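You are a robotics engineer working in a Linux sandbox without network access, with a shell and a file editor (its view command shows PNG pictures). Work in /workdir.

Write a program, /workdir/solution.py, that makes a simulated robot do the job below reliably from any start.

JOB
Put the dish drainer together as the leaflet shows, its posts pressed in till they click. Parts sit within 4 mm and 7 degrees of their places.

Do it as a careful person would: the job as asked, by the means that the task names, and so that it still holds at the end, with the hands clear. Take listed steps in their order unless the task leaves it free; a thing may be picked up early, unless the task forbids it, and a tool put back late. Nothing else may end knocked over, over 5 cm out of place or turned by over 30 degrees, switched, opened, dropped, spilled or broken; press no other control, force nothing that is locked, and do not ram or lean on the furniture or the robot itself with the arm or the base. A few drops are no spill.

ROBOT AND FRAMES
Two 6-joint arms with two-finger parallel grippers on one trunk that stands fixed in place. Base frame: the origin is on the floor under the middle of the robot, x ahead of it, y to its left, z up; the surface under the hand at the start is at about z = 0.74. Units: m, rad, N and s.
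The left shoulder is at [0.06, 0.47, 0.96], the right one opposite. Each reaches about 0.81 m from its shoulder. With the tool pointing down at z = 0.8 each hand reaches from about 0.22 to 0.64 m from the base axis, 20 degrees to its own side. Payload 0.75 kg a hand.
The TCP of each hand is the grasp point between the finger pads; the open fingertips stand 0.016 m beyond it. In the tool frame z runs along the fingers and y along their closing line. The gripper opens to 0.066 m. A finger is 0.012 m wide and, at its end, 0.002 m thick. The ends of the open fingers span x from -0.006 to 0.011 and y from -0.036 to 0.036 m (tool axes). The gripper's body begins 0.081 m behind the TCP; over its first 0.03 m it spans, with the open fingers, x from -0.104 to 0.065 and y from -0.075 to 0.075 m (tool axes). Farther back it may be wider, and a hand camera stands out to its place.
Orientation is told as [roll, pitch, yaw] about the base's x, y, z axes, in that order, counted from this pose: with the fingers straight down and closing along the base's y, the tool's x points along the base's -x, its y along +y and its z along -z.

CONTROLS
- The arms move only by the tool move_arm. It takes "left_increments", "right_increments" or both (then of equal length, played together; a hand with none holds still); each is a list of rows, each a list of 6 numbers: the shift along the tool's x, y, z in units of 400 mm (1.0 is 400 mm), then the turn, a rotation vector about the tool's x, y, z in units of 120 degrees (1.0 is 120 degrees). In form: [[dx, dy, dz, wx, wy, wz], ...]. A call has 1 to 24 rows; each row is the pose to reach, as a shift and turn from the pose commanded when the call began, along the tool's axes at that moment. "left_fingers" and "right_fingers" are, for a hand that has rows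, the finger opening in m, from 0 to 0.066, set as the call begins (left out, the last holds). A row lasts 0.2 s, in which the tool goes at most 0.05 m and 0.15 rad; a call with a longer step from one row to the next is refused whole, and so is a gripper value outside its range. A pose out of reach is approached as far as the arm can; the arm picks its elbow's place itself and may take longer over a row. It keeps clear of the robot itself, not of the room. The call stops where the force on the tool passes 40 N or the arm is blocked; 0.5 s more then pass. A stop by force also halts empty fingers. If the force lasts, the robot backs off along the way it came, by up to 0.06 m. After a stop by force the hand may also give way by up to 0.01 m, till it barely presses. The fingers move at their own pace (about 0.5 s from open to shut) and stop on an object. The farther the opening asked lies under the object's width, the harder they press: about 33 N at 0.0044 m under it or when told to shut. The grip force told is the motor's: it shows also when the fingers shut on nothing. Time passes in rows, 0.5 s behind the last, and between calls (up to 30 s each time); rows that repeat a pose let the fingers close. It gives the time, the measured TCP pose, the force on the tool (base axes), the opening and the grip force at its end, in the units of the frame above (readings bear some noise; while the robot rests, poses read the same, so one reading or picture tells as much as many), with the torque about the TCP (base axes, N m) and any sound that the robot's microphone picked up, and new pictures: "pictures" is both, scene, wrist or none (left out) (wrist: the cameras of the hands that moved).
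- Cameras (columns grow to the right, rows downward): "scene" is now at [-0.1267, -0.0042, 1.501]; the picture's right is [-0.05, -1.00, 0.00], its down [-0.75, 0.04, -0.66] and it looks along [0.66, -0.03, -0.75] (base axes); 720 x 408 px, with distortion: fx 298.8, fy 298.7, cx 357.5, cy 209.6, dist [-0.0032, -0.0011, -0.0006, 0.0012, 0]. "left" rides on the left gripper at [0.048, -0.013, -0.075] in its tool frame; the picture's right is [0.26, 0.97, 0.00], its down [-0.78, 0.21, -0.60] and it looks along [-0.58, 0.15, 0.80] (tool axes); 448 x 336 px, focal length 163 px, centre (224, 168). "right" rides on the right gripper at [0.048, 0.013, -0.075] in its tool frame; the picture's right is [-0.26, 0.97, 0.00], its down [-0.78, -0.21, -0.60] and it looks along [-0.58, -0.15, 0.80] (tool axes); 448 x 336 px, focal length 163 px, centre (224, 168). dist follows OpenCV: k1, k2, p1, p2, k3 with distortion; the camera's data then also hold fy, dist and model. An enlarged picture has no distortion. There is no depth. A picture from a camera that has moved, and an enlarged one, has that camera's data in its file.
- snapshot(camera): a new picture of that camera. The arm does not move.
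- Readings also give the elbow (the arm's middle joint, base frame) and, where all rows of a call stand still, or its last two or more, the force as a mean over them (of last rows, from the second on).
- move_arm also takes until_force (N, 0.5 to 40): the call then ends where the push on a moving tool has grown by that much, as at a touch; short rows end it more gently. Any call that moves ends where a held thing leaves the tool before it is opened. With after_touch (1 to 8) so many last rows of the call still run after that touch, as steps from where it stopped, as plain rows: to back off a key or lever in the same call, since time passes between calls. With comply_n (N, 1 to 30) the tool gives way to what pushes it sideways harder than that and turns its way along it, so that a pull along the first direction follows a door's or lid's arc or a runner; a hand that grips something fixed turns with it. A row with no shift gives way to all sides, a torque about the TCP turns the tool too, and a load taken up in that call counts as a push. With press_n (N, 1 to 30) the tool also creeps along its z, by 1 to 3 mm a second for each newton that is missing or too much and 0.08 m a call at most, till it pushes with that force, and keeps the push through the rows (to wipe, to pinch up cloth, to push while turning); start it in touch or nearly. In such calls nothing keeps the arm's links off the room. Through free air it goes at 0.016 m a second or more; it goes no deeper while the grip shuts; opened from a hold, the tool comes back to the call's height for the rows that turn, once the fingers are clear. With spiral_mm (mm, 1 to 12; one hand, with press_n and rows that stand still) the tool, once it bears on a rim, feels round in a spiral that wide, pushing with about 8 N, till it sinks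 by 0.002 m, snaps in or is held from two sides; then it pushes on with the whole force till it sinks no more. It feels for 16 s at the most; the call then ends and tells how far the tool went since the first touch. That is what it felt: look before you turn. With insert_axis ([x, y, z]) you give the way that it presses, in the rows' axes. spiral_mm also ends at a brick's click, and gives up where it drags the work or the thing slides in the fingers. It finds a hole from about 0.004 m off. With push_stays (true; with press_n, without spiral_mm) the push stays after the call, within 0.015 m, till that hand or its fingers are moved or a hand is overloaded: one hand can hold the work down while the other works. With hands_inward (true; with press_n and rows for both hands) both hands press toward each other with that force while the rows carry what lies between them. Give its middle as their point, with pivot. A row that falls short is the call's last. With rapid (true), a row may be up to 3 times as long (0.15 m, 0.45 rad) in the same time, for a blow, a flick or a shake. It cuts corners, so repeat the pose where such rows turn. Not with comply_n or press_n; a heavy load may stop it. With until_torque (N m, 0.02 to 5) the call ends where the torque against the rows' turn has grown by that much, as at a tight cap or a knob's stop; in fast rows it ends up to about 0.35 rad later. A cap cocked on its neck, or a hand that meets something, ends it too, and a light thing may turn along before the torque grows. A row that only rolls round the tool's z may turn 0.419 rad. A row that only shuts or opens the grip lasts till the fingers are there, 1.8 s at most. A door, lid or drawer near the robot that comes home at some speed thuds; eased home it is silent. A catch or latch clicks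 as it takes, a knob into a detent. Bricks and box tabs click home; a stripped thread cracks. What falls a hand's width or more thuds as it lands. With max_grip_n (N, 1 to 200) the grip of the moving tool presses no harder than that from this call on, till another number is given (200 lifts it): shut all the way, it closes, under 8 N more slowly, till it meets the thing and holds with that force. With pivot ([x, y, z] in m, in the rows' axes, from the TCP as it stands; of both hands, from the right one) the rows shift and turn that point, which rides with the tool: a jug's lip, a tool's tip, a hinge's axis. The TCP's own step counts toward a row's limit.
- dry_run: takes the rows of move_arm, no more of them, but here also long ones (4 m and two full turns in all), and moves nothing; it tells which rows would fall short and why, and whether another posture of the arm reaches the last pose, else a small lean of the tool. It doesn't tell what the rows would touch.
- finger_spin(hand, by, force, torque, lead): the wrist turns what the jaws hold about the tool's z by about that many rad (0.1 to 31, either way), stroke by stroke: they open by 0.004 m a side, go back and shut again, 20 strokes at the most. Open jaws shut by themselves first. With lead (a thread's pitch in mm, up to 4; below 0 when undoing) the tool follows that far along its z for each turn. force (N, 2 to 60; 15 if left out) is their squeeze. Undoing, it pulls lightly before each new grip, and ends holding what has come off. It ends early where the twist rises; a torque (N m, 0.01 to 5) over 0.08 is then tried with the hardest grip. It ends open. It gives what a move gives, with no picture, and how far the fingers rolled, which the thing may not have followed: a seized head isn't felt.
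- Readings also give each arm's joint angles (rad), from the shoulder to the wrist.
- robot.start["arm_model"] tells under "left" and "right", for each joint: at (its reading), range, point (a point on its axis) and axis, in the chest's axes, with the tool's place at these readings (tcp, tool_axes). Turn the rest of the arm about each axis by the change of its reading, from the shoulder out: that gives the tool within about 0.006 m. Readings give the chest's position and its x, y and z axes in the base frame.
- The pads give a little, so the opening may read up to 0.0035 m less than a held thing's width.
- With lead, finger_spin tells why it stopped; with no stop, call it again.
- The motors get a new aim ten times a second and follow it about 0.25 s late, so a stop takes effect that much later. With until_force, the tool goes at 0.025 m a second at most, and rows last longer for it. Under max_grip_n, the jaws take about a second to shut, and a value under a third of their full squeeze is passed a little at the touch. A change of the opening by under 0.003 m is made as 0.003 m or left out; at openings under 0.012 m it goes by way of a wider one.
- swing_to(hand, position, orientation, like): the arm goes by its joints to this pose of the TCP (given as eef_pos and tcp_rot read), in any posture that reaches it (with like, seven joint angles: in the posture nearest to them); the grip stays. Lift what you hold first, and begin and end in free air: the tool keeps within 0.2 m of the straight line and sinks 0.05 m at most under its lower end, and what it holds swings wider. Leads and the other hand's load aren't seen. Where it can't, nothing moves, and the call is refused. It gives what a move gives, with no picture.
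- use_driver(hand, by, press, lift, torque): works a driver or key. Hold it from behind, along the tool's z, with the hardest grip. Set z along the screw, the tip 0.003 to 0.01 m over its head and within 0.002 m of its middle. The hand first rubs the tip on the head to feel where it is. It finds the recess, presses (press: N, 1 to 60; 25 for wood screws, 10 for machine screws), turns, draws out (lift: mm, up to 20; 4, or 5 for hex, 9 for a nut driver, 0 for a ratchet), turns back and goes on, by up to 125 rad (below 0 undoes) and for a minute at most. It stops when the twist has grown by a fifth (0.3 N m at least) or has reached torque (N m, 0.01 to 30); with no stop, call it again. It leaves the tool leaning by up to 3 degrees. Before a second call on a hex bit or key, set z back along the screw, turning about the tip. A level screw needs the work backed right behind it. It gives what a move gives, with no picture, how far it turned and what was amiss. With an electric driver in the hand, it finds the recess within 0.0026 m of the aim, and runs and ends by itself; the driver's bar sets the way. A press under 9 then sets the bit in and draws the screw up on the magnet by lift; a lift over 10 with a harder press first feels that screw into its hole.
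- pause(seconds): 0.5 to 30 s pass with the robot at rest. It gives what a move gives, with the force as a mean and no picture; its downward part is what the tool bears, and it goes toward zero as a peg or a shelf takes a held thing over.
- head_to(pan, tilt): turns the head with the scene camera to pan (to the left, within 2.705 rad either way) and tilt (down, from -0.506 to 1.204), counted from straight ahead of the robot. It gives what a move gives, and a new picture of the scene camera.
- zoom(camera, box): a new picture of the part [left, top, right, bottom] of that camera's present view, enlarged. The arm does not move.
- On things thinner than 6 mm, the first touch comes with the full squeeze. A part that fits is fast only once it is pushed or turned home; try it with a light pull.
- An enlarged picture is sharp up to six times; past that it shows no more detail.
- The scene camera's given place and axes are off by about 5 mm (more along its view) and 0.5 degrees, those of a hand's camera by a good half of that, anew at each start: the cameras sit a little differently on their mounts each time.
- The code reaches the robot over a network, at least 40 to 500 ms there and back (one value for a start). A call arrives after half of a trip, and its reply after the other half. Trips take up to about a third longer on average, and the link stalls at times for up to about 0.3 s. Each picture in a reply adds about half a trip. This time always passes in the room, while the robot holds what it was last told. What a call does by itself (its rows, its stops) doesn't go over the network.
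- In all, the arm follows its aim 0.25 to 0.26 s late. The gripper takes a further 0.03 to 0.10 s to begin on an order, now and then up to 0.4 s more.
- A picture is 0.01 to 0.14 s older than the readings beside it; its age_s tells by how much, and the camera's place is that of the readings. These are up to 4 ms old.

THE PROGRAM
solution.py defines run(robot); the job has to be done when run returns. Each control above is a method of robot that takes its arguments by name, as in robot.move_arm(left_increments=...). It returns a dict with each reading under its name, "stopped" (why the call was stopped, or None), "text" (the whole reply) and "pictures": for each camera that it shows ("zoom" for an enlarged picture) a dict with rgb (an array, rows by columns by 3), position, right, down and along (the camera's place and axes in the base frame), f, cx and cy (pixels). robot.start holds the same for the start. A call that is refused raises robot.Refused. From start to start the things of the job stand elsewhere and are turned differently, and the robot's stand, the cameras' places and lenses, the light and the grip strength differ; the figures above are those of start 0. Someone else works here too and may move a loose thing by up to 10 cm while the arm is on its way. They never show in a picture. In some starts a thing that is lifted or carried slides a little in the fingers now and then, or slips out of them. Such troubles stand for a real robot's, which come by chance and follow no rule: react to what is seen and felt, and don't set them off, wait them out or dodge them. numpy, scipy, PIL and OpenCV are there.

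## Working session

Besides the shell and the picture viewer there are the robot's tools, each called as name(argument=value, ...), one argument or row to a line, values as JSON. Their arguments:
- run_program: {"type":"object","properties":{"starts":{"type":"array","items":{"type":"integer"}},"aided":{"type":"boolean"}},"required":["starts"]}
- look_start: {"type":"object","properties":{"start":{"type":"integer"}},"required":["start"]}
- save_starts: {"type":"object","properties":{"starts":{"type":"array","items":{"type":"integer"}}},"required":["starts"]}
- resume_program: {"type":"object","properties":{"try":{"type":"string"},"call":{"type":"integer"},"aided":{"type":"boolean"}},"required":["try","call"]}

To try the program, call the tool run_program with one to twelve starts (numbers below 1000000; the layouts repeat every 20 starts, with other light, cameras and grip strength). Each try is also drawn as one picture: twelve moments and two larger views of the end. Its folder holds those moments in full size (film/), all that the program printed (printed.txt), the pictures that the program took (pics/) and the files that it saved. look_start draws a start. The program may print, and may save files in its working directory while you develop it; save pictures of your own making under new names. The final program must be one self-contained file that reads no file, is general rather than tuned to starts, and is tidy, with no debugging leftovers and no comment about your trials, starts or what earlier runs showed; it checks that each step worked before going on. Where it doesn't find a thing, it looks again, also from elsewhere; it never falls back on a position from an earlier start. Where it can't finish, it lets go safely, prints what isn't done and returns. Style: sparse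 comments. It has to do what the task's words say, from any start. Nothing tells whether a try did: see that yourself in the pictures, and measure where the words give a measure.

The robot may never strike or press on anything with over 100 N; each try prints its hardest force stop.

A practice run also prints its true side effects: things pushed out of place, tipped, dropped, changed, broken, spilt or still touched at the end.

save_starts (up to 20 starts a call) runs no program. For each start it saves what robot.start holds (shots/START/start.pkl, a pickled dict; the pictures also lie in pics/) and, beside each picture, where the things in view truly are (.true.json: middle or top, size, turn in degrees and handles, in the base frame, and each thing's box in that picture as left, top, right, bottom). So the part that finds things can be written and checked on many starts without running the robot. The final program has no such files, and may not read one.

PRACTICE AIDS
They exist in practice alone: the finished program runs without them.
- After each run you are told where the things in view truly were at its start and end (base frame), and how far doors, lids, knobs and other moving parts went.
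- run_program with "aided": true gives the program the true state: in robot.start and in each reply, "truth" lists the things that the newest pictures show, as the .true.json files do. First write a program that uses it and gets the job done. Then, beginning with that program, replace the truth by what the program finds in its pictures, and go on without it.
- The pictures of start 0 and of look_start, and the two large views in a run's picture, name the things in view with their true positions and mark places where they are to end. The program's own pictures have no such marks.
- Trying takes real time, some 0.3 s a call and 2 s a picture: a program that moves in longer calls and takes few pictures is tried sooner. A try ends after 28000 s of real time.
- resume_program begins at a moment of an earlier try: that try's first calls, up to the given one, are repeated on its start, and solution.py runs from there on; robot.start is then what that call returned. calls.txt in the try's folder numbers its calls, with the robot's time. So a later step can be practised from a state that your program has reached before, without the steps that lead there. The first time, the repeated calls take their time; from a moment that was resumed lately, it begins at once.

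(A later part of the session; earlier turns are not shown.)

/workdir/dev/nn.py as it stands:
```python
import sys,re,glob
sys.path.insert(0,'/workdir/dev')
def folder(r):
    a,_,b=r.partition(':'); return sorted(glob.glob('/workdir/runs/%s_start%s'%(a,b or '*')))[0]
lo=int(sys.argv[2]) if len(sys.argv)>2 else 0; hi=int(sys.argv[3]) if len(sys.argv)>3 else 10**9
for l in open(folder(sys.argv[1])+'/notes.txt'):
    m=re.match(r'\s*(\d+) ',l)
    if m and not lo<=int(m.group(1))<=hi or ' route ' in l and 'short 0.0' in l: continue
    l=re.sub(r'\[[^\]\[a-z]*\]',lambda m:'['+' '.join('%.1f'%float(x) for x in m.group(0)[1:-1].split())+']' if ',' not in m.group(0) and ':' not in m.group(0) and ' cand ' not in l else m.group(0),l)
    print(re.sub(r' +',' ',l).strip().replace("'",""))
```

run_program(
  starts=[106,71,127,138,129,124,135,141],
)

```text
start 106: the program ran to its end; ended at 1376 s after 917 calls; force stops 0; side effects: none; picture: runs/034_start106/film.png
truly, at the start (base frame, m): drainer base middle [0.396, 0.013, 0.753], turned -98.0 degrees; plate hoop middle [0.389, 0.428, 0.794], turned -95.0 degrees; plate hoop middle [0.385, 0.393, 0.794], turned -95.0 degrees; plate hoop middle [0.382, 0.357, 0.794], turned -95.0 degrees; plate hoop middle [0.379, 0.321, 0.794], turned -95.0 degrees; plate hoop middle [0.375, 0.285, 0.794], turned -95.0 degrees; plate hoop middle [0.372, 0.249, 0.794], turned -95.0 degrees; teal cutlery cup middle [0.324, -0.37, 0.79], turned 1.0 degrees; cup divider middle [0.401, -0.241, 0.8], turned -85.0 degrees; cup divider middle [0.349, -0.245, 0.8], turned -85.0 degrees; yellow sponge dish middle [0.446, -0.421, 0.763], turned 8.0 degrees; teal glass post middle [0.506, -0.235, 0.807], turned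 -85.0 degrees; teal glass post middle [0.511, -0.291, 0.807], turned -85.0 degrees; teal glass post middle [0.515, -0.347, 0.807], turned -85.0 degrees; teal glass post middle [0.519, -0.403, 0.807], turned -85.0 degrees; hoop board middle [0.38, 0.339, 0.758], turned -95.0 degrees
truly, at the end (base frame, m): drainer base middle [0.394, 0.012, 0.753], turned -98.0 degrees; plate hoop middle [0.383, 0.158, 0.792], turned -98.0 degrees; plate hoop middle [0.379, 0.128, 0.792], turned 82.0 degrees; plate hoop middle [0.374, 0.099, 0.792], turned -98.0 degrees; plate hoop middle [0.371, 0.069, 0.792], turned 82.0 degrees; plate hoop middle [0.366, 0.039, 0.792], turned 82.0 degrees; plate hoop middle [0.362, 0.009, 0.792], turned -98.0 degrees; teal cutlery cup middle [0.346, -0.106, 0.788], turned -98.0 degrees; cup divider middle [0.363, -0.109, 0.802], turned 82.0 degrees; cup divider middle [0.329, -0.104, 0.802], turned 82.0 degrees; yellow sponge dish middle [0.355, -0.039, 0.761], turned 82.0 degrees; teal glass post middle [0.486, 0.126, 0.806], turned 40.0 degrees; teal glass post middle [0.474, 0.043, 0.806], turned 58.0 degrees; teal glass post middle [0.462, -0.04, 0.806], turned -57.0 degrees; teal glass post middle [0.45, -0.124, 0.806], turned -49.0 degrees; hoop board middle [0.384, 0.341, 0.758], turned -94.0 degrees
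  92 PLACED hoop 1 [ 0.23 -0.08  0.15]
 151 PLACED hoop 2 [ 0.19 -0.14  0.15]
 212 PLACED hoop 3 [ 0.56 -0.07  0.21]
 272 PLACED hoop 4 [ 0.28 -0.33  0.21]
 301 PLACED hoop 5 [1.08 0.   0.18]
 301 TROUBLE the hoop 5 binds in its seat
 369 PLACED hoop 5 [ 0.17 -0.    0.6 ]
 433 PLACED hoop 6 [ 0.63 -0.07  0.28]
 477 PLACED sponge dish [ 1.   -0.16  0.29]
 524 PLACED cutlery cup [ 1.05 -0.45  0.1 ]
 585 PLACED divider 2 [0.11 0.27 0.16]
 645 PLACED divider 1 [0.38 0.24 0.53]
 708 PLACED post 1 [0.81 0.11 0.3 ]
 759 PLACED post 2 [ 0.05 -0.28  0.24]
 763 TROUBLE the post 3 is not where it was
 831 PLACED post 3 [0.05 0.03 0.35]
 898 PLACED post 4 [0.11 0.07 0.29]
The dish drainer is put together.
 917 cpu 95 calls 918

start 71: the program ran to its end; ended at 1321 s after 883 calls; force stops 0; side effects: none; picture: runs/034_start71/film.png
truly, at the start (base frame, m): drainer base middle [0.4, 0.003, 0.753], turned -88.0 degrees; plate hoop middle [0.353, 0.424, 0.794], turned -84.0 degrees; plate hoop middle [0.357, 0.388, 0.794], turned -84.0 degrees; plate hoop middle [0.361, 0.352, 0.794], turned -84.0 degrees; plate hoop middle [0.365, 0.317, 0.794], turned -84.0 degrees; plate hoop middle [0.369, 0.281, 0.794], turned -84.0 degrees; plate hoop middle [0.373, 0.245, 0.794], turned -84.0 degrees; teal cutlery cup middle [0.28, -0.416, 0.789], turned -94.0 degrees; cup divider middle [0.387, -0.232, 0.8], turned -89.0 degrees; cup divider middle [0.335, -0.233, 0.8], turned -89.0 degrees; yellow sponge dish middle [0.388, -0.317, 0.763], turned -89.0 degrees; teal glass post middle [0.492, -0.233, 0.807], turned -89.0 degrees; teal glass post middle [0.493, -0.289, 0.807], turned -89.0 degrees; teal glass post middle [0.494, -0.345, 0.807], turned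 -89.0 degrees; teal glass post middle [0.495, -0.401, 0.807], turned -89.0 degrees; hoop board middle [0.363, 0.335, 0.758], turned -84.0 degrees
truly, at the end (base frame, m): drainer base middle [0.4, 0.002, 0.753], turned -88.0 degrees; plate hoop middle [0.364, 0.144, 0.792], turned -88.0 degrees; plate hoop middle [0.365, 0.114, 0.792], turned 92.0 degrees; plate hoop middle [0.365, 0.084, 0.792], turned 91.0 degrees; plate hoop middle [0.366, 0.054, 0.792], turned 92.0 degrees; plate hoop middle [0.367, 0.024, 0.792], turned 92.0 degrees; plate hoop middle [0.368, -0.006, 0.792], turned 92.0 degrees; teal cutlery cup middle [0.371, -0.122, 0.788], turned -88.0 degrees; cup divider middle [0.389, -0.122, 0.802], turned -88.0 degrees; cup divider middle [0.355, -0.123, 0.802], turned 92.0 degrees; yellow sponge dish middle [0.37, -0.054, 0.761], turned 92.0 degrees; teal glass post middle [0.47, 0.13, 0.806], turned 44.0 degrees; teal glass post middle [0.472, 0.046, 0.806], turned 73.0 degrees; teal glass post middle [0.475, -0.038, 0.806], turned 88.0 degrees; teal glass post middle [0.477, -0.122, 0.806], turned 131.0 degrees; hoop board middle [0.366, 0.334, 0.758], turned -84.0 degrees
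  95 PLACED hoop 1 [ 0.74 -0.09  0.7 ]
 155 PLACED hoop 2 [ 0.18 -0.11  0.03]
 219 PLACED hoop 3 [ 0.48 -0.09  0.1 ]
 281 PLACED hoop 4 [0.12 0.1  0.26]
 347 PLACED hoop 5 [ 0.15 -0.07  0.14]
 403 PLACED hoop 6 [ 0.35 -0.25  0.2 ]
 446 PLACED sponge dish [0.91 0.09 0.57]
 490 PLACED cutlery cup [ 0.74 -0.24  0.06]
 548 PLACED divider 2 [0.31 0.18 0.2 ]
 610 PLACED divider 1 [0.28 0.22 0.12]
 675 PLACED post 1 [ 0.55 -0.13  0.2 ]
 738 PLACED post 2 [ 0.38 -0.19  0.24]
 802 PLACED post 3 [ 0.22 -0.01  0.19]
 863 PLACED post 4 [0.79 0.46 0.44]
The dish drainer is put together.
 883 cpu 90 calls 884

start 127: the program ran to its end; ended at 1483 s after 958 calls; force stops 0; side effects: none; picture: runs/034_start127/film.png
truly, at the start (base frame, m): drainer base middle [0.399, 0.123, 0.753], turned 96.0 degrees; plate hoop middle [0.409, 0.527, 0.794], turned -90.0 degrees; plate hoop middle [0.409, 0.491, 0.794], turned -90.0 degrees; plate hoop middle [0.41, 0.455, 0.794], turned -90.0 degrees; plate hoop middle [0.41, 0.419, 0.794], turned -90.0 degrees; plate hoop middle [0.41, 0.383, 0.794], turned -90.0 degrees; plate hoop middle [0.41, 0.347, 0.794], turned -90.0 degrees; teal cutlery cup middle [0.418, -0.318, 0.789], turned -167.0 degrees; cup divider middle [0.414, -0.1, 0.8], turned -90.0 degrees; cup divider middle [0.362, -0.101, 0.8], turned -90.0 degrees; yellow sponge dish middle [0.356, -0.199, 0.763], turned 87.0 degrees; teal glass post middle [0.519, -0.103, 0.807], turned -90.0 degrees; teal glass post middle [0.519, -0.159, 0.807], turned -90.0 degrees; teal glass post middle [0.519, -0.215, 0.807], turned -90.0 degrees; teal glass post middle [0.519, -0.271, 0.807], turned -90.0 degrees; hoop board middle [0.41, 0.437, 0.758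], turned -90.0 degrees
truly, at the end (base frame, m): drainer base middle [0.399, 0.122, 0.753], turned 96.0 degrees; plate hoop middle [0.43, 0.132, 0.792], turned 96.0 degrees; plate hoop middle [0.433, 0.102, 0.792], turned 96.0 degrees; plate hoop middle [0.436, 0.072, 0.792], turned 96.0 degrees; plate hoop middle [0.439, 0.043, 0.792], turned 96.0 degrees; plate hoop middle [0.442, 0.013, 0.792], turned 96.0 degrees; plate hoop middle [0.445, -0.017, 0.792], turned 96.0 degrees; teal cutlery cup middle [0.418, 0.248, 0.788], turned 96.0 degrees; cup divider middle [0.435, 0.25, 0.802], turned 96.0 degrees; cup divider middle [0.401, 0.247, 0.802], turned 96.0 degrees; yellow sponge dish middle [0.426, 0.18, 0.761], turned -84.0 degrees; teal glass post middle [0.312, 0.24, 0.806], turned 97.0 degrees; teal glass post middle [0.321, 0.156, 0.806], turned 16.0 degrees; teal glass post middle [0.329, 0.072, 0.806], turned -102.0 degrees; teal glass post middle [0.338, -0.011, 0.806], turned 155.0 degrees; hoop board middle [0.409, 0.438, 0.758], turned -89.0 degrees
  93 PLACED hoop 1 [ 0.63 -0.13  0.29]
 151 PLACED hoop 2 [ 1.06 -0.01  0.73]
 210 PLACED hoop 3 [ 0.89 -0.08  0.82]
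 269 PLACED hoop 4 [0.57 0.03 0.34]
 329 PLACED hoop 5 [ 0.9  -0.05  0.9 ]
 389 PLACED hoop 6 [1.22 1.15 0.99]
 423 PLACED sponge dish [ 0.28 -0.21  0.77]
 471 PLACED sponge dish [1.12 0.23 0.76]
 504 PLACED cutlery cup [ 0.19 -0.85  0.27]
 550 PLACED cutlery cup [ 0.09 -0.12  0.48]
 612 PLACED divider 2 [0.48 0.18 0.5 ]
 676 PLACED divider 1 [0.05 0.02 0.23]
 739 PLACED post 1 [ 0.29 -0.21  0.39]
 808 PLACED post 2 [ 0.16 -0.07  0.06]
 872 PLACED post 3 [ 0.07 -0.28  0.16]
 935 PLACED post 4 [1.93 0.99 1.02]
The dish drainer is put together.
 958 cpu 100 calls 959

start 138: the program ran to its end; ended at 1178 s after 869 calls; force stops 0; side effects: none; picture: runs/034_start138/film.png
truly, at the start (base frame, m): drainer base middle [0.399, 0.018, 0.753], turned -98.0 degrees; plate hoop middle [0.41, 0.425, 0.794], turned -90.0 degrees; plate hoop middle [0.41, 0.389, 0.794], turned -90.0 degrees; plate hoop middle [0.41, 0.353, 0.794], turned -90.0 degrees; plate hoop middle [0.41, 0.317, 0.794], turned -90.0 degrees; plate hoop middle [0.41, 0.281, 0.794], turned -90.0 degrees; plate hoop middle [0.41, 0.245, 0.794], turned -90.0 degrees; teal cutlery cup middle [0.421, -0.419, 0.79], turned 149.0 degrees; cup divider middle [0.401, -0.232, 0.8], turned -90.0 degrees; cup divider middle [0.349, -0.232, 0.8], turned -90.0 degrees; yellow sponge dish middle [0.443, -0.253, 0.763], turned -177.0 degrees; teal glass post middle [0.506, -0.235, 0.807], turned -90.0 degrees; teal glass post middle [0.506, -0.291, 0.807], turned -90.0 degrees; teal glass post middle [0.507, -0.347, 0.807], turned -90.0 degrees; teal glass post middle [0.507, -0.403, 0.807], turned -90.0 degrees; hoop board middle [0.41, 0.335, 0.758], turned -90.0 degrees
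truly, at the end (base frame, m): drainer base middle [0.399, 0.017, 0.753], turned -98.0 degrees; plate hoop middle [0.388, 0.163, 0.792], turned 82.0 degrees; plate hoop middle [0.383, 0.134, 0.792], turned 82.0 degrees; plate hoop middle [0.379, 0.104, 0.792], turned 82.0 degrees; plate hoop middle [0.375, 0.075, 0.792], turned 82.0 degrees; plate hoop middle [0.371, 0.045, 0.792], turned 82.0 degrees; plate hoop middle [0.366, 0.015, 0.792], turned 82.0 degrees; teal cutlery cup middle [0.35, -0.1, 0.788], turned 82.0 degrees; cup divider middle [0.367, -0.103, 0.802], turned -98.0 degrees; cup divider middle [0.333, -0.098, 0.802], turned 82.0 degrees; yellow sponge dish middle [0.36, -0.033, 0.761], turned -98.0 degrees; teal glass post middle [0.49, 0.131, 0.806], turned 40.0 degrees; teal glass post middle [0.478, 0.048, 0.806], turned 60.0 degrees; teal glass post middle [0.466, -0.035, 0.806], turned 134.0 degrees; teal glass post middle [0.454, -0.118, 0.806], turned 82.0 degrees; hoop board middle [0.411, 0.335, 0.758], turned -90.0 degrees
  97 PLACED hoop 1 [ 0.42 -0.08  0.17]
 156 PLACED hoop 2 [ 0.54 -0.01  0.34]
 225 PLACED hoop 3 [ 0.32 -0.14  0.26]
 287 PLACED hoop 4 [ 0.08 -0.11  0.26]
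 349 PLACED hoop 5 [ 0.39 -0.1   0.21]
 408 PLACED hoop 6 [ 0.22 -0.04  0.2 ]
 451 PLACED sponge dish [ 0.9  -0.01  0.79]
 496 PLACED cutlery cup [ 0.75 -0.19  0.37]
 557 PLACED divider 2 [0.24 0.14 0.15]
 620 PLACED divider 1 [0.19 0.18 0.32]
 679 PLACED post 1 [0.21 0.24 0.13]
 736 PLACED post 2 [0.27 0.22 0.04]
 795 PLACED post 3 [0.13 0.26 0.18]
 850 PLACED post 4 [0.52 0.46 0.37]
The dish drainer is put together.
 869 cpu 93 calls 870

start 129: the program ran to its end; ended at 1193 s after 918 calls; force stops 0; side effects: none; picture: runs/034_start129/film.png
truly, at the start (base frame, m): drainer base middle [0.437, 0.06, 0.753], turned -179.0 degrees; plate hoop middle [0.407, 0.454, 0.794], turned -62.0 degrees; plate hoop middle [0.424, 0.423, 0.794], turned -62.0 degrees; plate hoop middle [0.441, 0.391, 0.794], turned -62.0 degrees; plate hoop middle [0.458, 0.359, 0.794], turned -62.0 degrees; plate hoop middle [0.475, 0.328, 0.794], turned -62.0 degrees; plate hoop middle [0.492, 0.296, 0.794], turned -62.0 degrees; teal cutlery cup middle [0.4, -0.347, 0.79], turned 65.0 degrees; cup divider middle [0.448, -0.152, 0.8], turned -91.0 degrees; cup divider middle [0.396, -0.15, 0.8], turned -91.0 degrees; yellow sponge dish middle [0.339, -0.247, 0.762], turned 102.0 degrees; teal glass post middle [0.553, -0.157, 0.807], turned -91.0 degrees; teal glass post middle [0.551, -0.213, 0.807], turned -91.0 degrees; teal glass post middle [0.55, -0.269, 0.807], turned -91.0 degrees; teal glass post middle [0.549, -0.325, 0.807], turned -91.0 degrees; hoop board middle [0.45, 0.375, 0.758], turned -62.0 degrees
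truly, at the end (base frame, m): drainer base middle [0.436, 0.059, 0.753], turned -179.0 degrees; plate hoop middle [0.429, 0.091, 0.792], turned 1.0 degrees; plate hoop middle [0.459, 0.091, 0.792], turned 1.0 degrees; plate hoop middle [0.489, 0.092, 0.792], turned 1.0 degrees; plate hoop middle [0.519, 0.092, 0.792], turned 1.0 degrees; plate hoop middle [0.549, 0.092, 0.792], turned 1.0 degrees; plate hoop middle [0.579, 0.093, 0.792], turned -179.0 degrees; teal cutlery cup middle [0.312, 0.089, 0.788], turned 1.0 degrees; cup divider middle [0.313, 0.106, 0.802], turned 1.0 degrees; cup divider middle [0.313, 0.072, 0.802], turned 1.0 degrees; yellow sponge dish middle [0.381, 0.091, 0.761], turned -179.0 degrees; teal glass post middle [0.563, -0.013, 0.806], turned -49.0 degrees; teal glass post middle [0.479, -0.014, 0.806], turned -40.0 degrees; teal glass post middle [0.395, -0.015, 0.806], turned 150.0 degrees; teal glass post middle [0.311, -0.017, 0.806], turned 121.0 degrees; hoop board middle [0.453, 0.373, 0.758], turned -62.0 degrees
  97 PLACED hoop 1 [ 0.59 -0.31  0.57]
 160 PLACED hoop 2 [ 0.58 -0.35  0.52]
 179 TROUBLE the hoop 3 has slipped out of the fingers
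 250 PLACED hoop 3 [0.34 0.66 0.24]
 311 PLACED hoop 4 [ 0.39 -0.26  0.59]
 370 PLACED hoop 5 [ 0.41 -0.43  0.46]
 432 PLACED hoop 6 [ 0.27 -0.64  0.29]
 480 PLACED sponge dish [ 1.5  -0.16  0.44]
 528 PLACED cutlery cup [0.19 0.07 0.36]
 597 PLACED divider 2 [ 0.24 -0.46  0.47]
 654 PLACED divider 1 [0.54 0.13 0.3 ]
 718 PLACED post 1 [ 0.59 -0.06  0.17]
 781 PLACED post 2 [ 0.51 -0.15  0.1 ]
 838 PLACED post 3 [ 0.57 -0.11  0.19]
 899 PLACED post 4 [ 0.31 -0.18  0.21]
The dish drainer is put together.
 918 cpu 91 calls 919

start 124: the program ran to its end; ended at 1236 s after 938 calls; force stops 0; side effects: none; picture: runs/034_start124/film.png
truly, at the start (base frame, m): drainer base middle [0.49, 0.016, 0.753], turned -88.0 degrees; plate hoop middle [0.446, 0.423, 0.794], turned -84.0 degrees; plate hoop middle [0.45, 0.388, 0.794], turned -84.0 degrees; plate hoop middle [0.453, 0.352, 0.794], turned -84.0 degrees; plate hoop middle [0.457, 0.316, 0.794], turned -84.0 degrees; plate hoop middle [0.461, 0.28, 0.794], turned -84.0 degrees; plate hoop middle [0.464, 0.244, 0.794], turned -84.0 degrees; teal cutlery cup middle [0.407, -0.425, 0.788], turned -140.0 degrees; cup divider middle [0.44, -0.205, 0.8], turned -92.0 degrees; cup divider middle [0.388, -0.203, 0.8], turned -92.0 degrees; yellow sponge dish middle [0.438, -0.29, 0.763], turned -92.0 degrees; teal glass post middle [0.545, -0.211, 0.807], turned -92.0 degrees; teal glass post middle [0.543, -0.267, 0.807], turned -92.0 degrees; teal glass post middle [0.542, -0.323, 0.807], turned -92.0 degrees; teal glass post middle [0.54, -0.379, 0.807], turned -92.0 degrees; hoop board middle [0.455, 0.334, 0.758], turned -84.0 degrees
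truly, at the end (base frame, m): drainer base middle [0.49, 0.016, 0.753], turned -88.0 degrees; plate hoop middle [0.453, 0.158, 0.792], turned 92.0 degrees; plate hoop middle [0.454, 0.127, 0.792], turned 92.0 degrees; plate hoop middle [0.455, 0.098, 0.792], turned 92.0 degrees; plate hoop middle [0.456, 0.068, 0.792], turned 92.0 degrees; plate hoop middle [0.457, 0.038, 0.792], turned -88.0 degrees; plate hoop middle [0.458, 0.008, 0.792], turned 92.0 degrees; teal cutlery cup middle [0.462, -0.109, 0.788], turned -88.0 degrees; cup divider middle [0.479, -0.108, 0.802], turned 92.0 degrees; cup divider middle [0.444, -0.109, 0.802], turned 92.0 degrees; yellow sponge dish middle [0.46, -0.041, 0.761], turned -88.0 degrees; teal glass post middle [0.559, 0.144, 0.806], turned -49.0 degrees; teal glass post middle [0.562, 0.06, 0.806], turned 33.0 degrees; teal glass post middle [0.565, -0.024, 0.806], turned 33.0 degrees; teal glass post middle [0.568, -0.108, 0.806], turned -65.0 degrees; hoop board middle [0.457, 0.333, 0.758], turned -85.0 degrees
  99 PLACED hoop 1 [0.18 0.06 0.1 ]
 158 PLACED hoop 2 [ 0.66 -0.13  0.19]
 217 PLACED hoop 3 [ 1.07 -0.1   0.75]
 276 PLACED hoop 4 [0.5  0.12 0.37]
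 340 PLACED hoop 5 [0.58 0.03 0.5 ]
 404 PLACED hoop 6 [ 0.4  -0.    0.14]
 454 PLACED sponge dish [ 0.64 -0.11  0.8 ]
 498 PLACED cutlery cup [ 0.28 -0.28  0.36]
 558 PLACED divider 2 [0.86 0.38 0.19]
 618 PLACED divider 1 [0.86 0.29 0.22]
 671 PLACED post 1 [0.1  0.81 0.04]
 732 PLACED post 1 [0.43 0.1  0.13]
 794 PLACED post 2 [0.4  0.14 0.15]
 854 PLACED post 3 [0.27 0.15 0.18]
 918 PLACED post 4 [0.04 0.19 0.32]
The dish drainer is put together.
 938 cpu 102 calls 939

start 135: the program ran to its end; ended at 1310 s after 946 calls; force stops 0; side effects: none; picture: runs/034_start135/film.png
truly, at the start (base frame, m): drainer base middle [0.496, 0.015, 0.753], turned -90.0 degrees; plate hoop middle [0.42, 0.426, 0.794], turned -84.0 degrees; plate hoop middle [0.424, 0.391, 0.794], turned -84.0 degrees; plate hoop middle [0.428, 0.355, 0.794], turned -84.0 degrees; plate hoop middle [0.432, 0.319, 0.794], turned -84.0 degrees; plate hoop middle [0.436, 0.283, 0.794], turned -84.0 degrees; plate hoop middle [0.44, 0.247, 0.794], turned -84.0 degrees; teal cutlery cup middle [0.399, -0.401, 0.79], turned -2.0 degrees; cup divider middle [0.442, -0.21, 0.8], turned -86.0 degrees; cup divider middle [0.39, -0.214, 0.8], turned -86.0 degrees; yellow sponge dish middle [0.495, -0.313, 0.763], turned 166.0 degrees; teal glass post middle [0.547, -0.205, 0.807], turned -86.0 degrees; teal glass post middle [0.551, -0.261, 0.807], turned -86.0 degrees; teal glass post middle [0.555, -0.317, 0.807], turned -86.0 degrees; teal glass post middle [0.559, -0.372, 0.807], turned -86.0 degrees; hoop board middle [0.43, 0.337, 0.758], turned -84.0 degrees
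truly, at the end (base frame, m): drainer base middle [0.496, 0.015, 0.753], turned -90.0 degrees; plate hoop middle [0.463, 0.157, 0.792], turned 90.0 degrees; plate hoop middle [0.464, 0.127, 0.792], turned 90.0 degrees; plate hoop middle [0.464, 0.098, 0.792], turned 90.0 degrees; plate hoop middle [0.464, 0.069, 0.792], turned 90.0 degrees; plate hoop middle [0.464, 0.038, 0.792], turned 90.0 degrees; plate hoop middle [0.464, 0.007, 0.792], turned 90.0 degrees; teal cutlery cup middle [0.464, -0.11, 0.788], turned 90.0 degrees; cup divider middle [0.481, -0.11, 0.802], turned 90.0 degrees; cup divider middle [0.447, -0.11, 0.802], turned 90.0 degrees; yellow sponge dish middle [0.464, -0.041, 0.761], turned 90.0 degrees; teal glass post middle [0.569, 0.141, 0.806], turned -39.0 degrees; teal glass post middle [0.57, 0.057, 0.806], turned 29.0 degrees; teal glass post middle [0.57, -0.027, 0.806], turned 41.0 degrees; teal glass post middle [0.57, -0.111, 0.806], turned -39.0 degrees; hoop board middle [0.432, 0.337, 0.758], turned -84.0 degrees
 109 PLACED hoop 1 [ 0.93 -0.13  1.62]
 168 PLACED hoop 2 [0.42 0.08 0.18]
 231 PLACED hoop 3 [0.82 0.26 1.85]
 295 PLACED hoop 4 [ 0.1  -0.19  0.05]
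 356 PLACED hoop 5 [ 0.44 -0.12  0.52]
 419 PLACED hoop 6 [ 0.23 -0.19  0.54]
 465 PLACED sponge dish [ 0.79 -0.17  0.17]
 512 PLACED cutlery cup [ 0.34 -0.27  0.45]
 578 PLACED divider 2 [0.08 0.   0.26]
 638 PLACED divider 1 [ 0.3  -0.05  0.11]
 697 PLACED post 1 [0.23 0.78 0.14]
 757 PLACED post 1 [0.11 0.34 0.21]
 813 PLACED post 2 [0.16 0.23 0.11]
 869 PLACED post 3 [0.32 0.07 0.39]
 926 PLACED post 4 [0.08 0.06 0.4 ]
The dish drainer is put together.
 946 cpu 113 calls 947

start 141: the program ran to its end; ended at 1609 s after 984 calls; force stops 0; side effects: none; picture: runs/034_start141/film.png
truly, at the start (base frame, m): drainer base middle [0.423, 0.022, 0.753], turned -88.0 degrees; plate hoop middle [0.421, 0.427, 0.794], turned -92.0 degrees; plate hoop middle [0.419, 0.391, 0.794], turned -92.0 degrees; plate hoop middle [0.418, 0.355, 0.794], turned -92.0 degrees; plate hoop middle [0.417, 0.319, 0.794], turned -92.0 degrees; plate hoop middle [0.415, 0.283, 0.794], turned -92.0 degrees; plate hoop middle [0.414, 0.247, 0.794], turned -92.0 degrees; teal cutlery cup middle [0.347, -0.397, 0.79], turned 109.0 degrees; cup divider middle [0.413, -0.219, 0.8], turned -91.0 degrees; cup divider middle [0.361, -0.218, 0.8], turned -91.0 degrees; yellow sponge dish middle [0.412, -0.304, 0.763], turned -91.0 degrees; teal glass post middle [0.518, -0.223, 0.807], turned -91.0 degrees; teal glass post middle [0.517, -0.279, 0.807], turned -91.0 degrees; teal glass post middle [0.517, -0.335, 0.807], turned -91.0 degrees; teal glass post middle [0.516, -0.391, 0.807], turned -91.0 degrees; post board middle [0.432, -0.307, 0.754], turned -91.0 degrees
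truly, at the end (base frame, m): drainer base middle [0.422, 0.022, 0.753], turned -88.0 degrees; plate hoop middle [0.385, 0.163, 0.792], turned -88.0 degrees; plate hoop middle [0.386, 0.133, 0.792], turned -88.0 degrees; plate hoop middle [0.388, 0.103, 0.792], turned 92.0 degrees; plate hoop middle [0.389, 0.073, 0.792], turned 92.0 degrees; plate hoop middle [0.39, 0.043, 0.792], turned 92.0 degrees; plate hoop middle [0.391, 0.015, 0.792], turned 92.0 degrees; teal cutlery cup middle [0.394, -0.104, 0.788], turned 92.0 degrees; cup divider middle [0.412, -0.104, 0.802], turned -88.0 degrees; cup divider middle [0.378, -0.105, 0.802], turned -88.0 degrees; yellow sponge dish middle [0.392, -0.035, 0.761], turned -88.0 degrees; teal glass post middle [0.492, 0.15, 0.806], turned -136.0 degrees; teal glass post middle [0.495, 0.066, 0.806], turned 33.0 degrees; teal glass post middle [0.498, -0.018, 0.806], turned 72.0 degrees; teal glass post middle [0.501, -0.102, 0.806], turned -46.0 degrees; hoop board middle [0.42, 0.337, 0.758], turned -92.0 degrees
  47 TROUBLE no hand can bring the hoop 6 to its place
  71 FOUND base [421.53  32.08 759.4 ] tilt 0 False
 136 TROUBLE the hoop 1 is not seen in its place
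 209 PLACED hoop 2 [ 0.52 -0.    0.47]
 276 PLACED hoop 3 [ 0.67 -0.12  0.22]
 335 PLACED hoop 4 [0.7  0.   0.56]
 400 PLACED hoop 5 [0.23 0.03 0.12]
 456 PLACED hoop 6 [0.74 0.45 0.19]
 504 PLACED sponge dish [0.77 0.02 0.83]
 555 PLACED cutlery cup [ 0.42 -0.73  0.6 ]
 615 PLACED divider 2 [0.28 0.03 0.18]
 673 PLACED divider 1 [0.24 0.07 0.28]
 724 PLACED post 1 [0.19 0.31 0.39]
 785 PLACED post 1 [ 0.52 -0.02  0.47]
 846 PLACED post 2 [ 0.52 -0.28  0.42]
 907 PLACED post 3 [ 0.35 -0.11  0.26]
 964 PLACED post 4 [ 0.32 -0.44  0.4 ]
The dish drainer is put together.
 984 cpu 123 calls 985
```

```bash
cd /workdir/dev; python nn.py 034:141 0 150 | cut -c1-170
```

```text
7 cand base 12.8 [0.48 0.07 0.74] 165 1 s0.15 n538 m-79 x1.4
7 cand base 12.4 [0.48 0.07 0.74] 174 0 s0.14 n538 m-79 x0.8
7 cand base 12.2 [0.46 0.07 0.74] -178 1 s0.17 n586 m-72 x2.6
7 cand base 11.6 [0.46 0.07 0.74] 177 0 s0.13 n586 m-93 x2.0
7 cand base 11.6 [0.5 0.07 0.74] 162 0 s0.15 n538 m-79 x2.1
7 cand base 11.5 [0.5 0.07 0.74] 162 0 s0.14 n538 m-81 x1.8
7 cand cutlery cup 14.1 [ 0.35 -0.41 0.74] 109 0 s0.96 n343 m125 x0.6
7 cand cutlery cup 7.2 [ 0.33 -0.11 0.75] 90 8 s0.40 n343 m16 x1.5
7 cand cutlery cup 7.1 [ 0.49 -0.37 0.75] 65 12 s0.24 n343 m-21 x1.8
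7 cand cutlery cup 6.8 [ 0.35 -0.12 0.75] 94 8 s0.34 n343 m3 x1.5
7 cand cutlery cup 6.7 [ 0.49 -0.26 0.75] 70 19 s0.29 n343 m-16 x2.9
7 cand cutlery cup 6.6 [ 0.48 -0.31 0.75] 67 26 s0.32 n343 m-16 x3.9
8 see cutlery cup [scene] 0 s0.96 n343 m127 x0.3
8 cand post board 19.3 [ 0.43 -0.31 0.74] -91 0 s0.79 n634 m194 x0.8
8 cand post board 14.5 [ 0.43 -0.31 0.74] -91 0 s0.79 n634 m193 x3.6
8 cand post board 13.6 [ 0.43 -0.26 0.74] -89 1 s0.41 n654 m27 x1.5
8 cand post board 12.7 [ 0.43 -0.31 0.74] -91 0 s0.79 n634 m193 x3.5
8 cand post board 12.6 [ 0.43 -0.31 0.74] -91 0 s0.79 n634 m193 x5.4
8 cand post board 12.0 [ 0.43 -0.31 0.74] -91 0 s0.81 n634 m201 x4.1
9 see post board [scene] 0 s0.60 n269 m62 x0.8
9 cand sponge dish 11.9 [ 0.41 -0.31 0.75] 89 0 s0.81 n217 m53 x0.3
9 cand sponge dish 6.8 [0.48 0.41 0.75] 87 1 s0.38 n260 m3 x0.7
9 cand sponge dish 6.6 [0.47 0.23 0.75] 88 16 s0.42 n260 m3 x2.4
9 cand sponge dish 6.0 [0.48 0.24 0.75] 88 18 s0.44 n260 m4 x2.9
9 cand sponge dish 6.0 [ 0.41 -0.31 0.75] 89 0 s0.85 n262 m76 x3.4
9 cand sponge dish 5.9 [ 0.34 -0.23 0.75] 176 31 s0.49 n232 m13 x4.8
10 see sponge dish [scene] 0 s0.80 n214 m58 x0.7
10 cand hoop board 22.1 [0.42 0.33 0.74] 88 0 s0.82 n991 m338 x1.2
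10 cand hoop board 19.4 [0.42 0.33 0.74] 88 0 s0.82 n991 m338 x2.7
10 cand hoop board 18.1 [0.42 0.3 0.74] 88 0 s0.65 n1001 m201 x1.2
10 cand hoop board 16.2 [0.42 0.33 0.74] 88 0 s0.82 n991 m338 x4.4
10 cand hoop board 15.9 [0.42 0.3 0.74] 88 0 s0.65 n1001 m201 x2.7
10 cand hoop board 15.7 [0.42 0.3 0.74] 88 0 s0.65 n1001 m203 x4.4
11 see hoop board [scene] 0 s0.76 n351 m138 x1.3
14 cand base 12.8 [0.49 0.07 0.74] 165 0 s0.15 n538 m-74 x0.8
14 cand base 12.2 [0.47 0.07 0.74] -178 1 s0.18 n586 m-62 x2.6
14 cand base 12.1 [0.5 0.07 0.74] 162 0 s0.13 n538 m-86 x0.6
14 cand base 11.8 [0.48 0.07 0.74] 162 0 s0.15 n538 m-82 x1.5
14 cand base 11.6 [0.5 0.07 0.74] 179 1 s0.14 n586 m-87 x1.3
14 cand base 11.5 [0.49 0.08 0.74] 154 0 s0.13 n538 m-84 x1.7
16 cand base 12.9 [ 0.42 -0.41 0.74] -151 0 s0.22 n137 m-6 x2.0
16 cand base 12.2 [ 0.43 -0.42 0.74] -151 0 s0.28 n115 m-2 x2.1
16 cand base 12.2 [ 0.56 -0.33 0.74] 8 0 s0.16 n170 m-16 x1.2
16 cand base 12.0 [ 0.45 -0.43 0.74] -157 0 s0.20 n128 m-10 x0.8
16 cand base 11.5 [ 0.55 -0.31 0.74] 7 0 s0.11 n191 m-24 x0.9
16 cand base 11.2 [ 0.46 -0.47 0.74] -151 0 s0.42 n60 m3 x0.7
17 see base [left] 0 s0.44 n84 m6 x1.0
19 fingers left s0.89 n66 m14 x0.7
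21 see base [left] 0 s0.09 n379 m-57 x0.8
23 see base [left] 0 s0.09 n290 m-41 x2.4
26 see base [left] 0 s0.00 n0 m0 x3.8
28 see base [left] 0 s0.11 n340 m-39 x1.2
31 fingers right s0.82 n66 m13 x2.6
33 see base [right] 0 s0.05 n382 m-89 x1.8
35 see base [right] 0 s0.06 n401 m-76 x1.9
38 see base [right] 0 s0.06 n351 m-83 x0.9
40 see base [right] 0 s0.05 n358 m-69 x1.4
47 TROUBLE no hand can bring the hoop 6 to its place
51 see base [scene] 0 s0.04 n449 m-102 x0.7
51 see base [scene] 1 s0.04 n445 m-99 x0.5
54 see base [scene, right] 0 s0.04 n873 m-207 x1.1
54 see base [scene, right] 1 s0.06 n888 m-196 x1.5
58 cand base 12.9 [0.48 0.07 0.74] 163 0 s0.15 n538 m-76 x1.4
58 cand base 12.3 [0.47 0.07 0.74] -178 0 s0.15 n586 m-70 x2.0
58 cand base 12.2 [0.5 0.07 0.74] 162 0 s0.14 n538 m-87 x1.0
58 cand base 11.9 [0.48 0.07 0.74] 162 0 s0.14 n538 m-83 x1.6
58 cand base 11.6 [0.5 0.07 0.74] 178 0 s0.11 n586 m-96 x0.6
58 cand base 11.6 [0.46 0.07 0.74] 177 0 s0.14 n538 m-80 x1.8
60 cand base 6.5 [ 0.64 -0.19 0.74] -89 0 s0.15 n297 m-48 x0.5
60 cand base 6.4 [ 0.74 -0.09 0.74] 22 0 s0.13 n133 m-22 x1.8
60 cand base 6.4 [ 0.65 -0.12 0.74] 6 0 s0.09 n277 m-45 x0.6
60 cand base 6.2 [ 0.72 -0.11 0.74] 7 0 s0.10 n170 m-27 x1.3
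60 cand base 6.2 [ 0.69 -0.09 0.74] 25 0 s0.13 n203 m-26 x0.5
60 cand base 6.1 [ 0.74 -0.15 0.74] -85 0 s0.14 n164 m-27 x1.5
62 cand base 11.3 [ 0.7 -0.08 0.74] 8 0 s0.20 n460 m-31 x1.5
62 cand base 11.3 [ 0.71 -0.11 0.74] 1 0 s0.17 n484 m-53 x1.2
62 cand base 11.3 [ 0.68 -0.1 0.74] 8 0 s0.17 n463 m-49 x2.2
62 cand base 11.3 [ 0.7 -0.05 0.74] -4 0 s0.20 n457 m-34 x1.1
62 cand base 11.1 [ 0.76 -0.08 0.74] 1 0 s0.20 n504 m-41 x2.0
62 cand base 10.8 [ 0.71 -0.09 0.74] -17 0 s0.14 n459 m-57 x1.3
64 cand base 8.6 [0.77 0.06 0.74] -64 0 s0.16 n531 m-68 x1.4
64 cand base 8.6 [0.78 0.07 0.74] -72 0 s0.16 n538 m-64 x1.0
64 cand base 8.5 [0.78 0.02 0.74] -65 0 s0.14 n564 m-77 x0.8
64 cand base 8.5 [ 0.76 -0.04 0.74] -85 0 s0.15 n532 m-64 x0.7
64 cand base 8.4 [0.74 0.04 0.74] 37 0 s0.13 n576 m-84 x1.2
64 cand base 8.4 [0.76 0.03 0.74] 25 0 s0.10 n583 m-85 x1.2
66 cand base 13.5 [0.5 0.06 0.74] 169 0 s0.17 n538 m-57 x1.6
66 cand base 12.9 [0.51 0.07 0.74] 173 0 s0.21 n538 m-45 x1.1
66 cand base 12.3 [0.49 0.05 0.74] 163 0 s0.18 n538 m-52 x2.0
66 cand base 12.2 [0.48 0.07 0.74] 172 0 s0.19 n510 m-42 x1.2
66 cand base 12.1 [0.47 0.51 0.74] -137 0 s0.25 n178 m-8 x2.0
66 cand base 11.9 [0.48 0.53 0.74] -127 0 s0.32 n140 m-4 x2.9
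69 cand base 11.1 [0.43 0.03 0.73] -88 3 s0.93 n368 m176 x6.2
69 cand base 11.0 [0.43 0.03 0.74] 90 0 s0.21 n425 m-37 x2.0
69 cand base 9.9 [0.42 0.03 0.74] 90 0 s0.21 n422 m-39 x2.0
69 cand base 8.9 [0.43 0. 0.74] 86 0 s0.15 n435 m-70 x1.7
69 cand base 8.9 [ 0.43 -0.05 0.73] -89 0 s0.33 n353 m3 x2.7
69 cand base 8.8 [ 0.49 -0.13 0.74] -91 0 s0.16 n354 m-53 x0.8
70 see base [left] 0 s0.93 n396 m188 x2.9
71 FOUND base [421.5 32.1 759.4] tilt 0 False
72 see hoop board [scene] 0 s0.80 n316 m133 x0.6
73 see post board [scene] 0 s0.77 n202 m75 x0.9
74 see cutlery cup [scene] 0 s0.96 n315 m115 x0.3
75 see sponge dish [scene] 0 s0.80 n214 m56 x0.2
75 plan [0.1 left 11]
75 FETCH hoop 1 left 0.06 lean 10 [0.0 44.1 79.9]
79 see hoop board [scene] 0 s0.80 n316 m136 x0.6
79 see hoop 1 [left, scene] 0 s0.68 n226 m46 x1.3
86 grip 4.8 [-1.2 -0.1 -0.8] [0.0 0.1 -0.0]
87 draw h 0.0 [0.0 0.0] [0.0 0.0 0.0] [-2.3 0.7 -0.8] [-1.2 -24.3 0.3 2.3 -1.5 -2.7]
88 draw h 2.5 [0.2 0.1] [0.0 -0.1 0.1] [-0.1 -0.3 -3.3] [-1.3 -48.9 -6.3 1.5 2.0 -1.0]
89 draw h 6.7 [0.7 -0.1] [0.0 -0.2 0.1] [-0.2 -0.7 -3.5] [-1.0 -49.9 -4.7 0.3 -1.7 0.9]
90 draw h 11.8 [0.9 0.2] [0.1 -0.1 0.1] [0.5 -0.2 -3.4] [-0.9 -46.9 -6.4 -1.9 0.2 3.1]
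91 draw h 15.3 [0.2 0.2] [0.2 0.0 0.0] [1.8 -1.8 -3.4] [-0.5 -46.6 -8.4 -2.9 3.8 3.7]
93 see hoop board [left, scene] 0 s0.78 n406 m159 x1.9
93 host moved [0.2 0.0 1.6] [-0.1 -0.0 -0.0]
94 draw h 19.1 [0.4 0.2] [0.2 0.1 0.0] [0.2 -1.0 -3.0] [-0.6 -43.8 -13.6 -3.6 8.6 4.6]
95 draw h 24.8 [0.8 -0.9] [-0.1 -0.1 0.2] [-0.8 -0.3 -3.3] [-0.3 -42.0 -11.6 -2.1 1.1 6.7]
96 draw h 28.8 [-0.5 -0.5] [-0.1 0.2 -0.2] [1.6 -1.1 -2.4] [-0.9 -40.5 -13.0 1.3 4.4 0.1]
97 draw h 30.6 [-0.1 -0.9] [-0.1 0.2 -0.2] [0.1 -0.2 -2.9] [-0.8 -40.7 -19.9 3.2 13.1 -2.0]
98 draw h 35.0 [0.6 -0.9] [-0.2 -0.1 -0.1] [-0.4 0.8 -3.3] [-0.5 -43.0 -15.7 3.5 5.6 -3.0]
100 see hoop board [left, scene] 0 s0.78 n425 m168 x1.8
100 host moved [-0.0 0.1 1.8] [-0.0 -0.0 0.0]
101 plan [0.0 left 104]
101 DELIVER hoop 1 0.04 True
104 watch base s0.88 n364 m142 x2.3
108 see base [left, scene, right] 0 s0.83 n936 m333 x3.5
108 see hoop 1 [left, scene, right] 0 s0.84 n238 m79 x2.3
108 standing [6.9 36.3 0.8]
110 feed over 7.5 off 1.4 [1.1 0.4] [0.0 -0.1 0.2] [-3.3 5.4 -0.2] [-2.6 -9.4 -10.3 -6.4 -7.4 1.0]
111 feed over 6.2 off 0.9 [-0.5 0.5] [0.0 0.0 0.2] [-3.6 5.4 0.2] [-1.1 -11.2 -7.0 -6.4 -7.9 4.3]
112 feed over 6.6 off 2.9 [-1.5 2.2] [0.4 0.2 0.3] [-1.2 1.5 0.9] [-0.6 -9.1 -4.7 -6.2 -4.3 6.9]
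113 feed over 4.6 off 2.6 [-1.9 1.7] [0.2 0.2 -0.1] [-1.1 2.5 0.2] [-0.6 -12.7 0.0 -3.7 -4.6 0.8]
114 feed over 3.8 off 1.8 [-1.4 0.9] [0.2 0.1 -0.1] [0.6 -0.7 0.5] [-0.4 -9.6 -3.1 -2.3 -2.0 -1.1]
115 feed over 1.5 off 1.4 [-1.0 -0.6] [0.1 0.1 -0.3] [1.2 -1.8 1.0] [-0.5 -7.9 -9.2 0.9 2.5 -6.8]
116 feed over 1.1 off 1.6 [-1.4 0.6] [0.2 0.3 -0.1] [-1.2 1.4 1.0] [-0.9 -6.8 -8.0 3.4 -1.1 -6.1]
117 feed over 0.7 off 2.0 [-1.5 1.4] [0.3 0.2 0.0] [0.4 -0.7 1.4] [-0.2 -5.0 -6.8 2.4 0.6 -4.0]
118 feed over -2.3 off 1.0 [-0.4 0.8] [0.3 -0.1 -0.1] [-0.3 -0.1 0.7] [0.3 -6.5 -7.9 -0.3 3.0 -3.9]
119 feed over -2.7 off 0.6 [-0.1 0.6] [0.2 -0.1 -0.1] [-0.0 -0.2 1.1] [-0.5 -5.3 -6.4 0.5 -0.0 -5.2]
120 feed over -4.5 off 0.2 [-0.1 -0.2] [-0.1 -0.2 -0.0] [-1.8 3.8 2.3] [0.2 -7.1 -3.8 -0.1 -6.1 -3.0]
123 see base [left, scene, right] 0 s0.82 n749 m250 x2.1
123 see hoop 1 [left, scene, right] 0 s0.79 n220 m62 x0.8
123 standing [0.3 13.6 0.2]
124 sink h 12.3 [0.4 -0.4] [-0.2 -0.2 0.2] [0.1 -0.8 -0.2]
125 sink h 5.3 [0.1 -0.4] [-0.2 -0.1 0.1] [1.1 -1.0 1.6]
126 sink h 2.0 [-0.0 -0.3] [-0.2 -0.1 0.0] [0.9 -1.3 1.1]
127 sink h -0.6 [0.2 -0.7] [-0.3 -0.1 0.1] [-0.1 -0.7 1.2]
128 sink h -0.9 [-0.2 -0.1] [-0.2 0.0 0.1] [-0.6 -0.2 5.0]
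136 see hoop 1 [scene, left] 0 s0.54 n97 m7 x2.4
136 see hoop 1 [scene, left] 1 s0.81 n100 m17 x1.5
136 TROUBLE the hoop 1 is not seen in its place
140 see base [scene] 0 s0.82 n549 m186 x1.7
141 see hoop board [scene] 0 s0.80 n322 m137 x0.6
142 see post board [scene] 0 s0.77 n202 m75 x1.0
143 see cutlery cup [scene] 0 s0.96 n315 m114 x0.1
144 see sponge dish [scene] 0 s0.81 n214 m59 x0.1
145 see hoop 1 [scene] 0 s0.79 n128 m22 x2.1
145 plan [2.0 left 6]
145 FETCH hoop 2 left 2.01 lean 30 [0.0 39.9 81.5]
150 see hoop board [scene] 0 s0.81 n320 m135 x0.4
150 see hoop 2 [left, scene] 0 s0.75 n226 m53 x1.1
```

```bash
cd /workdir/dev; python nn.py 034:129 160 215 | cut -c1-170; mkdir -p old/v34; cp s?_*.py old/v34/
```

```text
160 see hoop 2 [scene, left] 0 s0.77 n252 m61 x1.0
160 PLACED hoop 2 [0.6 -0.3 0.5]
160 plan [1.0 left 6]
160 FETCH hoop 3 left 0.97 lean 30 [0.0 39.9 81.5]
163 see hoop board [scene] 0 s0.72 n301 m106 x1.0
163 see hoop 3 [left, scene] 0 s0.71 n223 m44 x0.9
170 grip 4.8 [-0.8 -0.5 -0.9] [0.1 0.1 0.1]
171 draw h 0.0 [0.0 0.0] [0.0 0.0 0.0] [0.9 -0.1 0.5] [2.1 -26.9 -1.5 2.6 2.3 0.8]
172 draw h 2.1 [0.7 -0.2] [0.1 -0.1 0.1] [2.9 -0.0 -3.1] [2.8 -50.4 -3.7 2.3 5.1 3.7]
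173 draw h 5.8 [1.0 -0.1] [0.1 -0.1 0.2] [0.0 0.2 -3.4] [2.7 -51.4 -8.2 2.3 3.6 6.2]
174 draw h 10.0 [1.1 0.0] [0.1 -0.1 0.2] [-0.5 0.3 -3.3] [2.5 -51.2 -8.9 2.1 1.9 7.7]
175 draw h 15.3 [-0.8 0.2] [-0.2 0.2 -0.3] [2.9 -0.1 -2.9] [1.5 -47.2 -8.9 3.2 4.2 -1.7]
177 see hoop board [left, scene] 0 s0.77 n471 m187 x1.6
177 host moved [0.1 -0.0 -0.1] [0.1 0.1 -0.2]
178 draw h 17.6 [-0.1 0.5] [-0.1 0.1 -0.2] [-0.5 0.2 -2.8] [0.4 -48.6 -12.2 3.0 9.6 -2.4]
179 TEXT stopped in row 4 (left hand): the held thing left the tool; the commanded pose is now the measured one []
179 TROUBLE the hoop 3 has slipped out of the fingers
183 see base [scene] 0 s0.85 n524 m188 x0.6
184 see hoop board [scene] 0 s0.72 n306 m109 x0.8
185 see post board [scene] 0 s0.76 n204 m70 x0.7
186 see cutlery cup [scene] 0 s0.92 n283 m87 x0.4
187 see sponge dish [scene] 0 s0.82 n260 m76 x0.3
188 see hoop 3 [scene] 0 s0.72 n112 m20 x0.6
188 plan [1.4 left 11]
188 FETCH hoop 3 left 1.40 lean 10 [0.0 44.1 79.9]
192 see hoop board [scene] 0 s0.72 n302 m105 x0.7
192 see hoop 3 [left, scene] 0 s0.74 n201 m47 x0.6
200 grip 4.8 [-0.7 -0.8 -1.7] [0.0 0.0 0.3]
201 draw h 0.0 [0.0 0.0] [0.0 0.0 0.0] [2.4 0.0 -2.6] [2.7 -23.7 1.3 0.8 -3.1 0.3]
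202 draw h 12.0 [-2.0 0.8] [0.1 0.7 -0.1] [-1.5 0.6 -4.0] [1.4 -25.2 -7.1 1.8 -5.2 -4.4]
204 see hoop board [left, scene] 0 s0.77 n408 m151 x0.9
204 host moved [1.0 -0.3 0.2] [-0.0 0.1 -0.1]
205 draw h 23.9 [-5.5 0.9] [0.2 1.7 -0.1] [0.4 -0.3 -3.0] [1.0 -22.4 -9.0 2.7 7.0 -5.6]
206 draw h 27.8 [-1.2 0.4] [0.1 0.7 0.2] [-0.9 -0.0 -3.1] [-0.3 -21.3 -11.6 3.6 7.2 -2.6]
207 draw h 40.8 [-3.6 1.9] [0.5 1.5 0.3] [0.8 0.0 -2.9] [-0.8 -20.6 -13.9 -0.5 8.6 1.9]
209 see hoop board [left, scene] 0 s0.75 n421 m151 x1.9
209 host moved [3.5 -0.7 0.7] [-0.1 0.0 -0.2]
212 plan [1.1 left 104]
212 DELIVER hoop 3 1.10 True
214 watch base s0.83 n524 m184 x0.3
```

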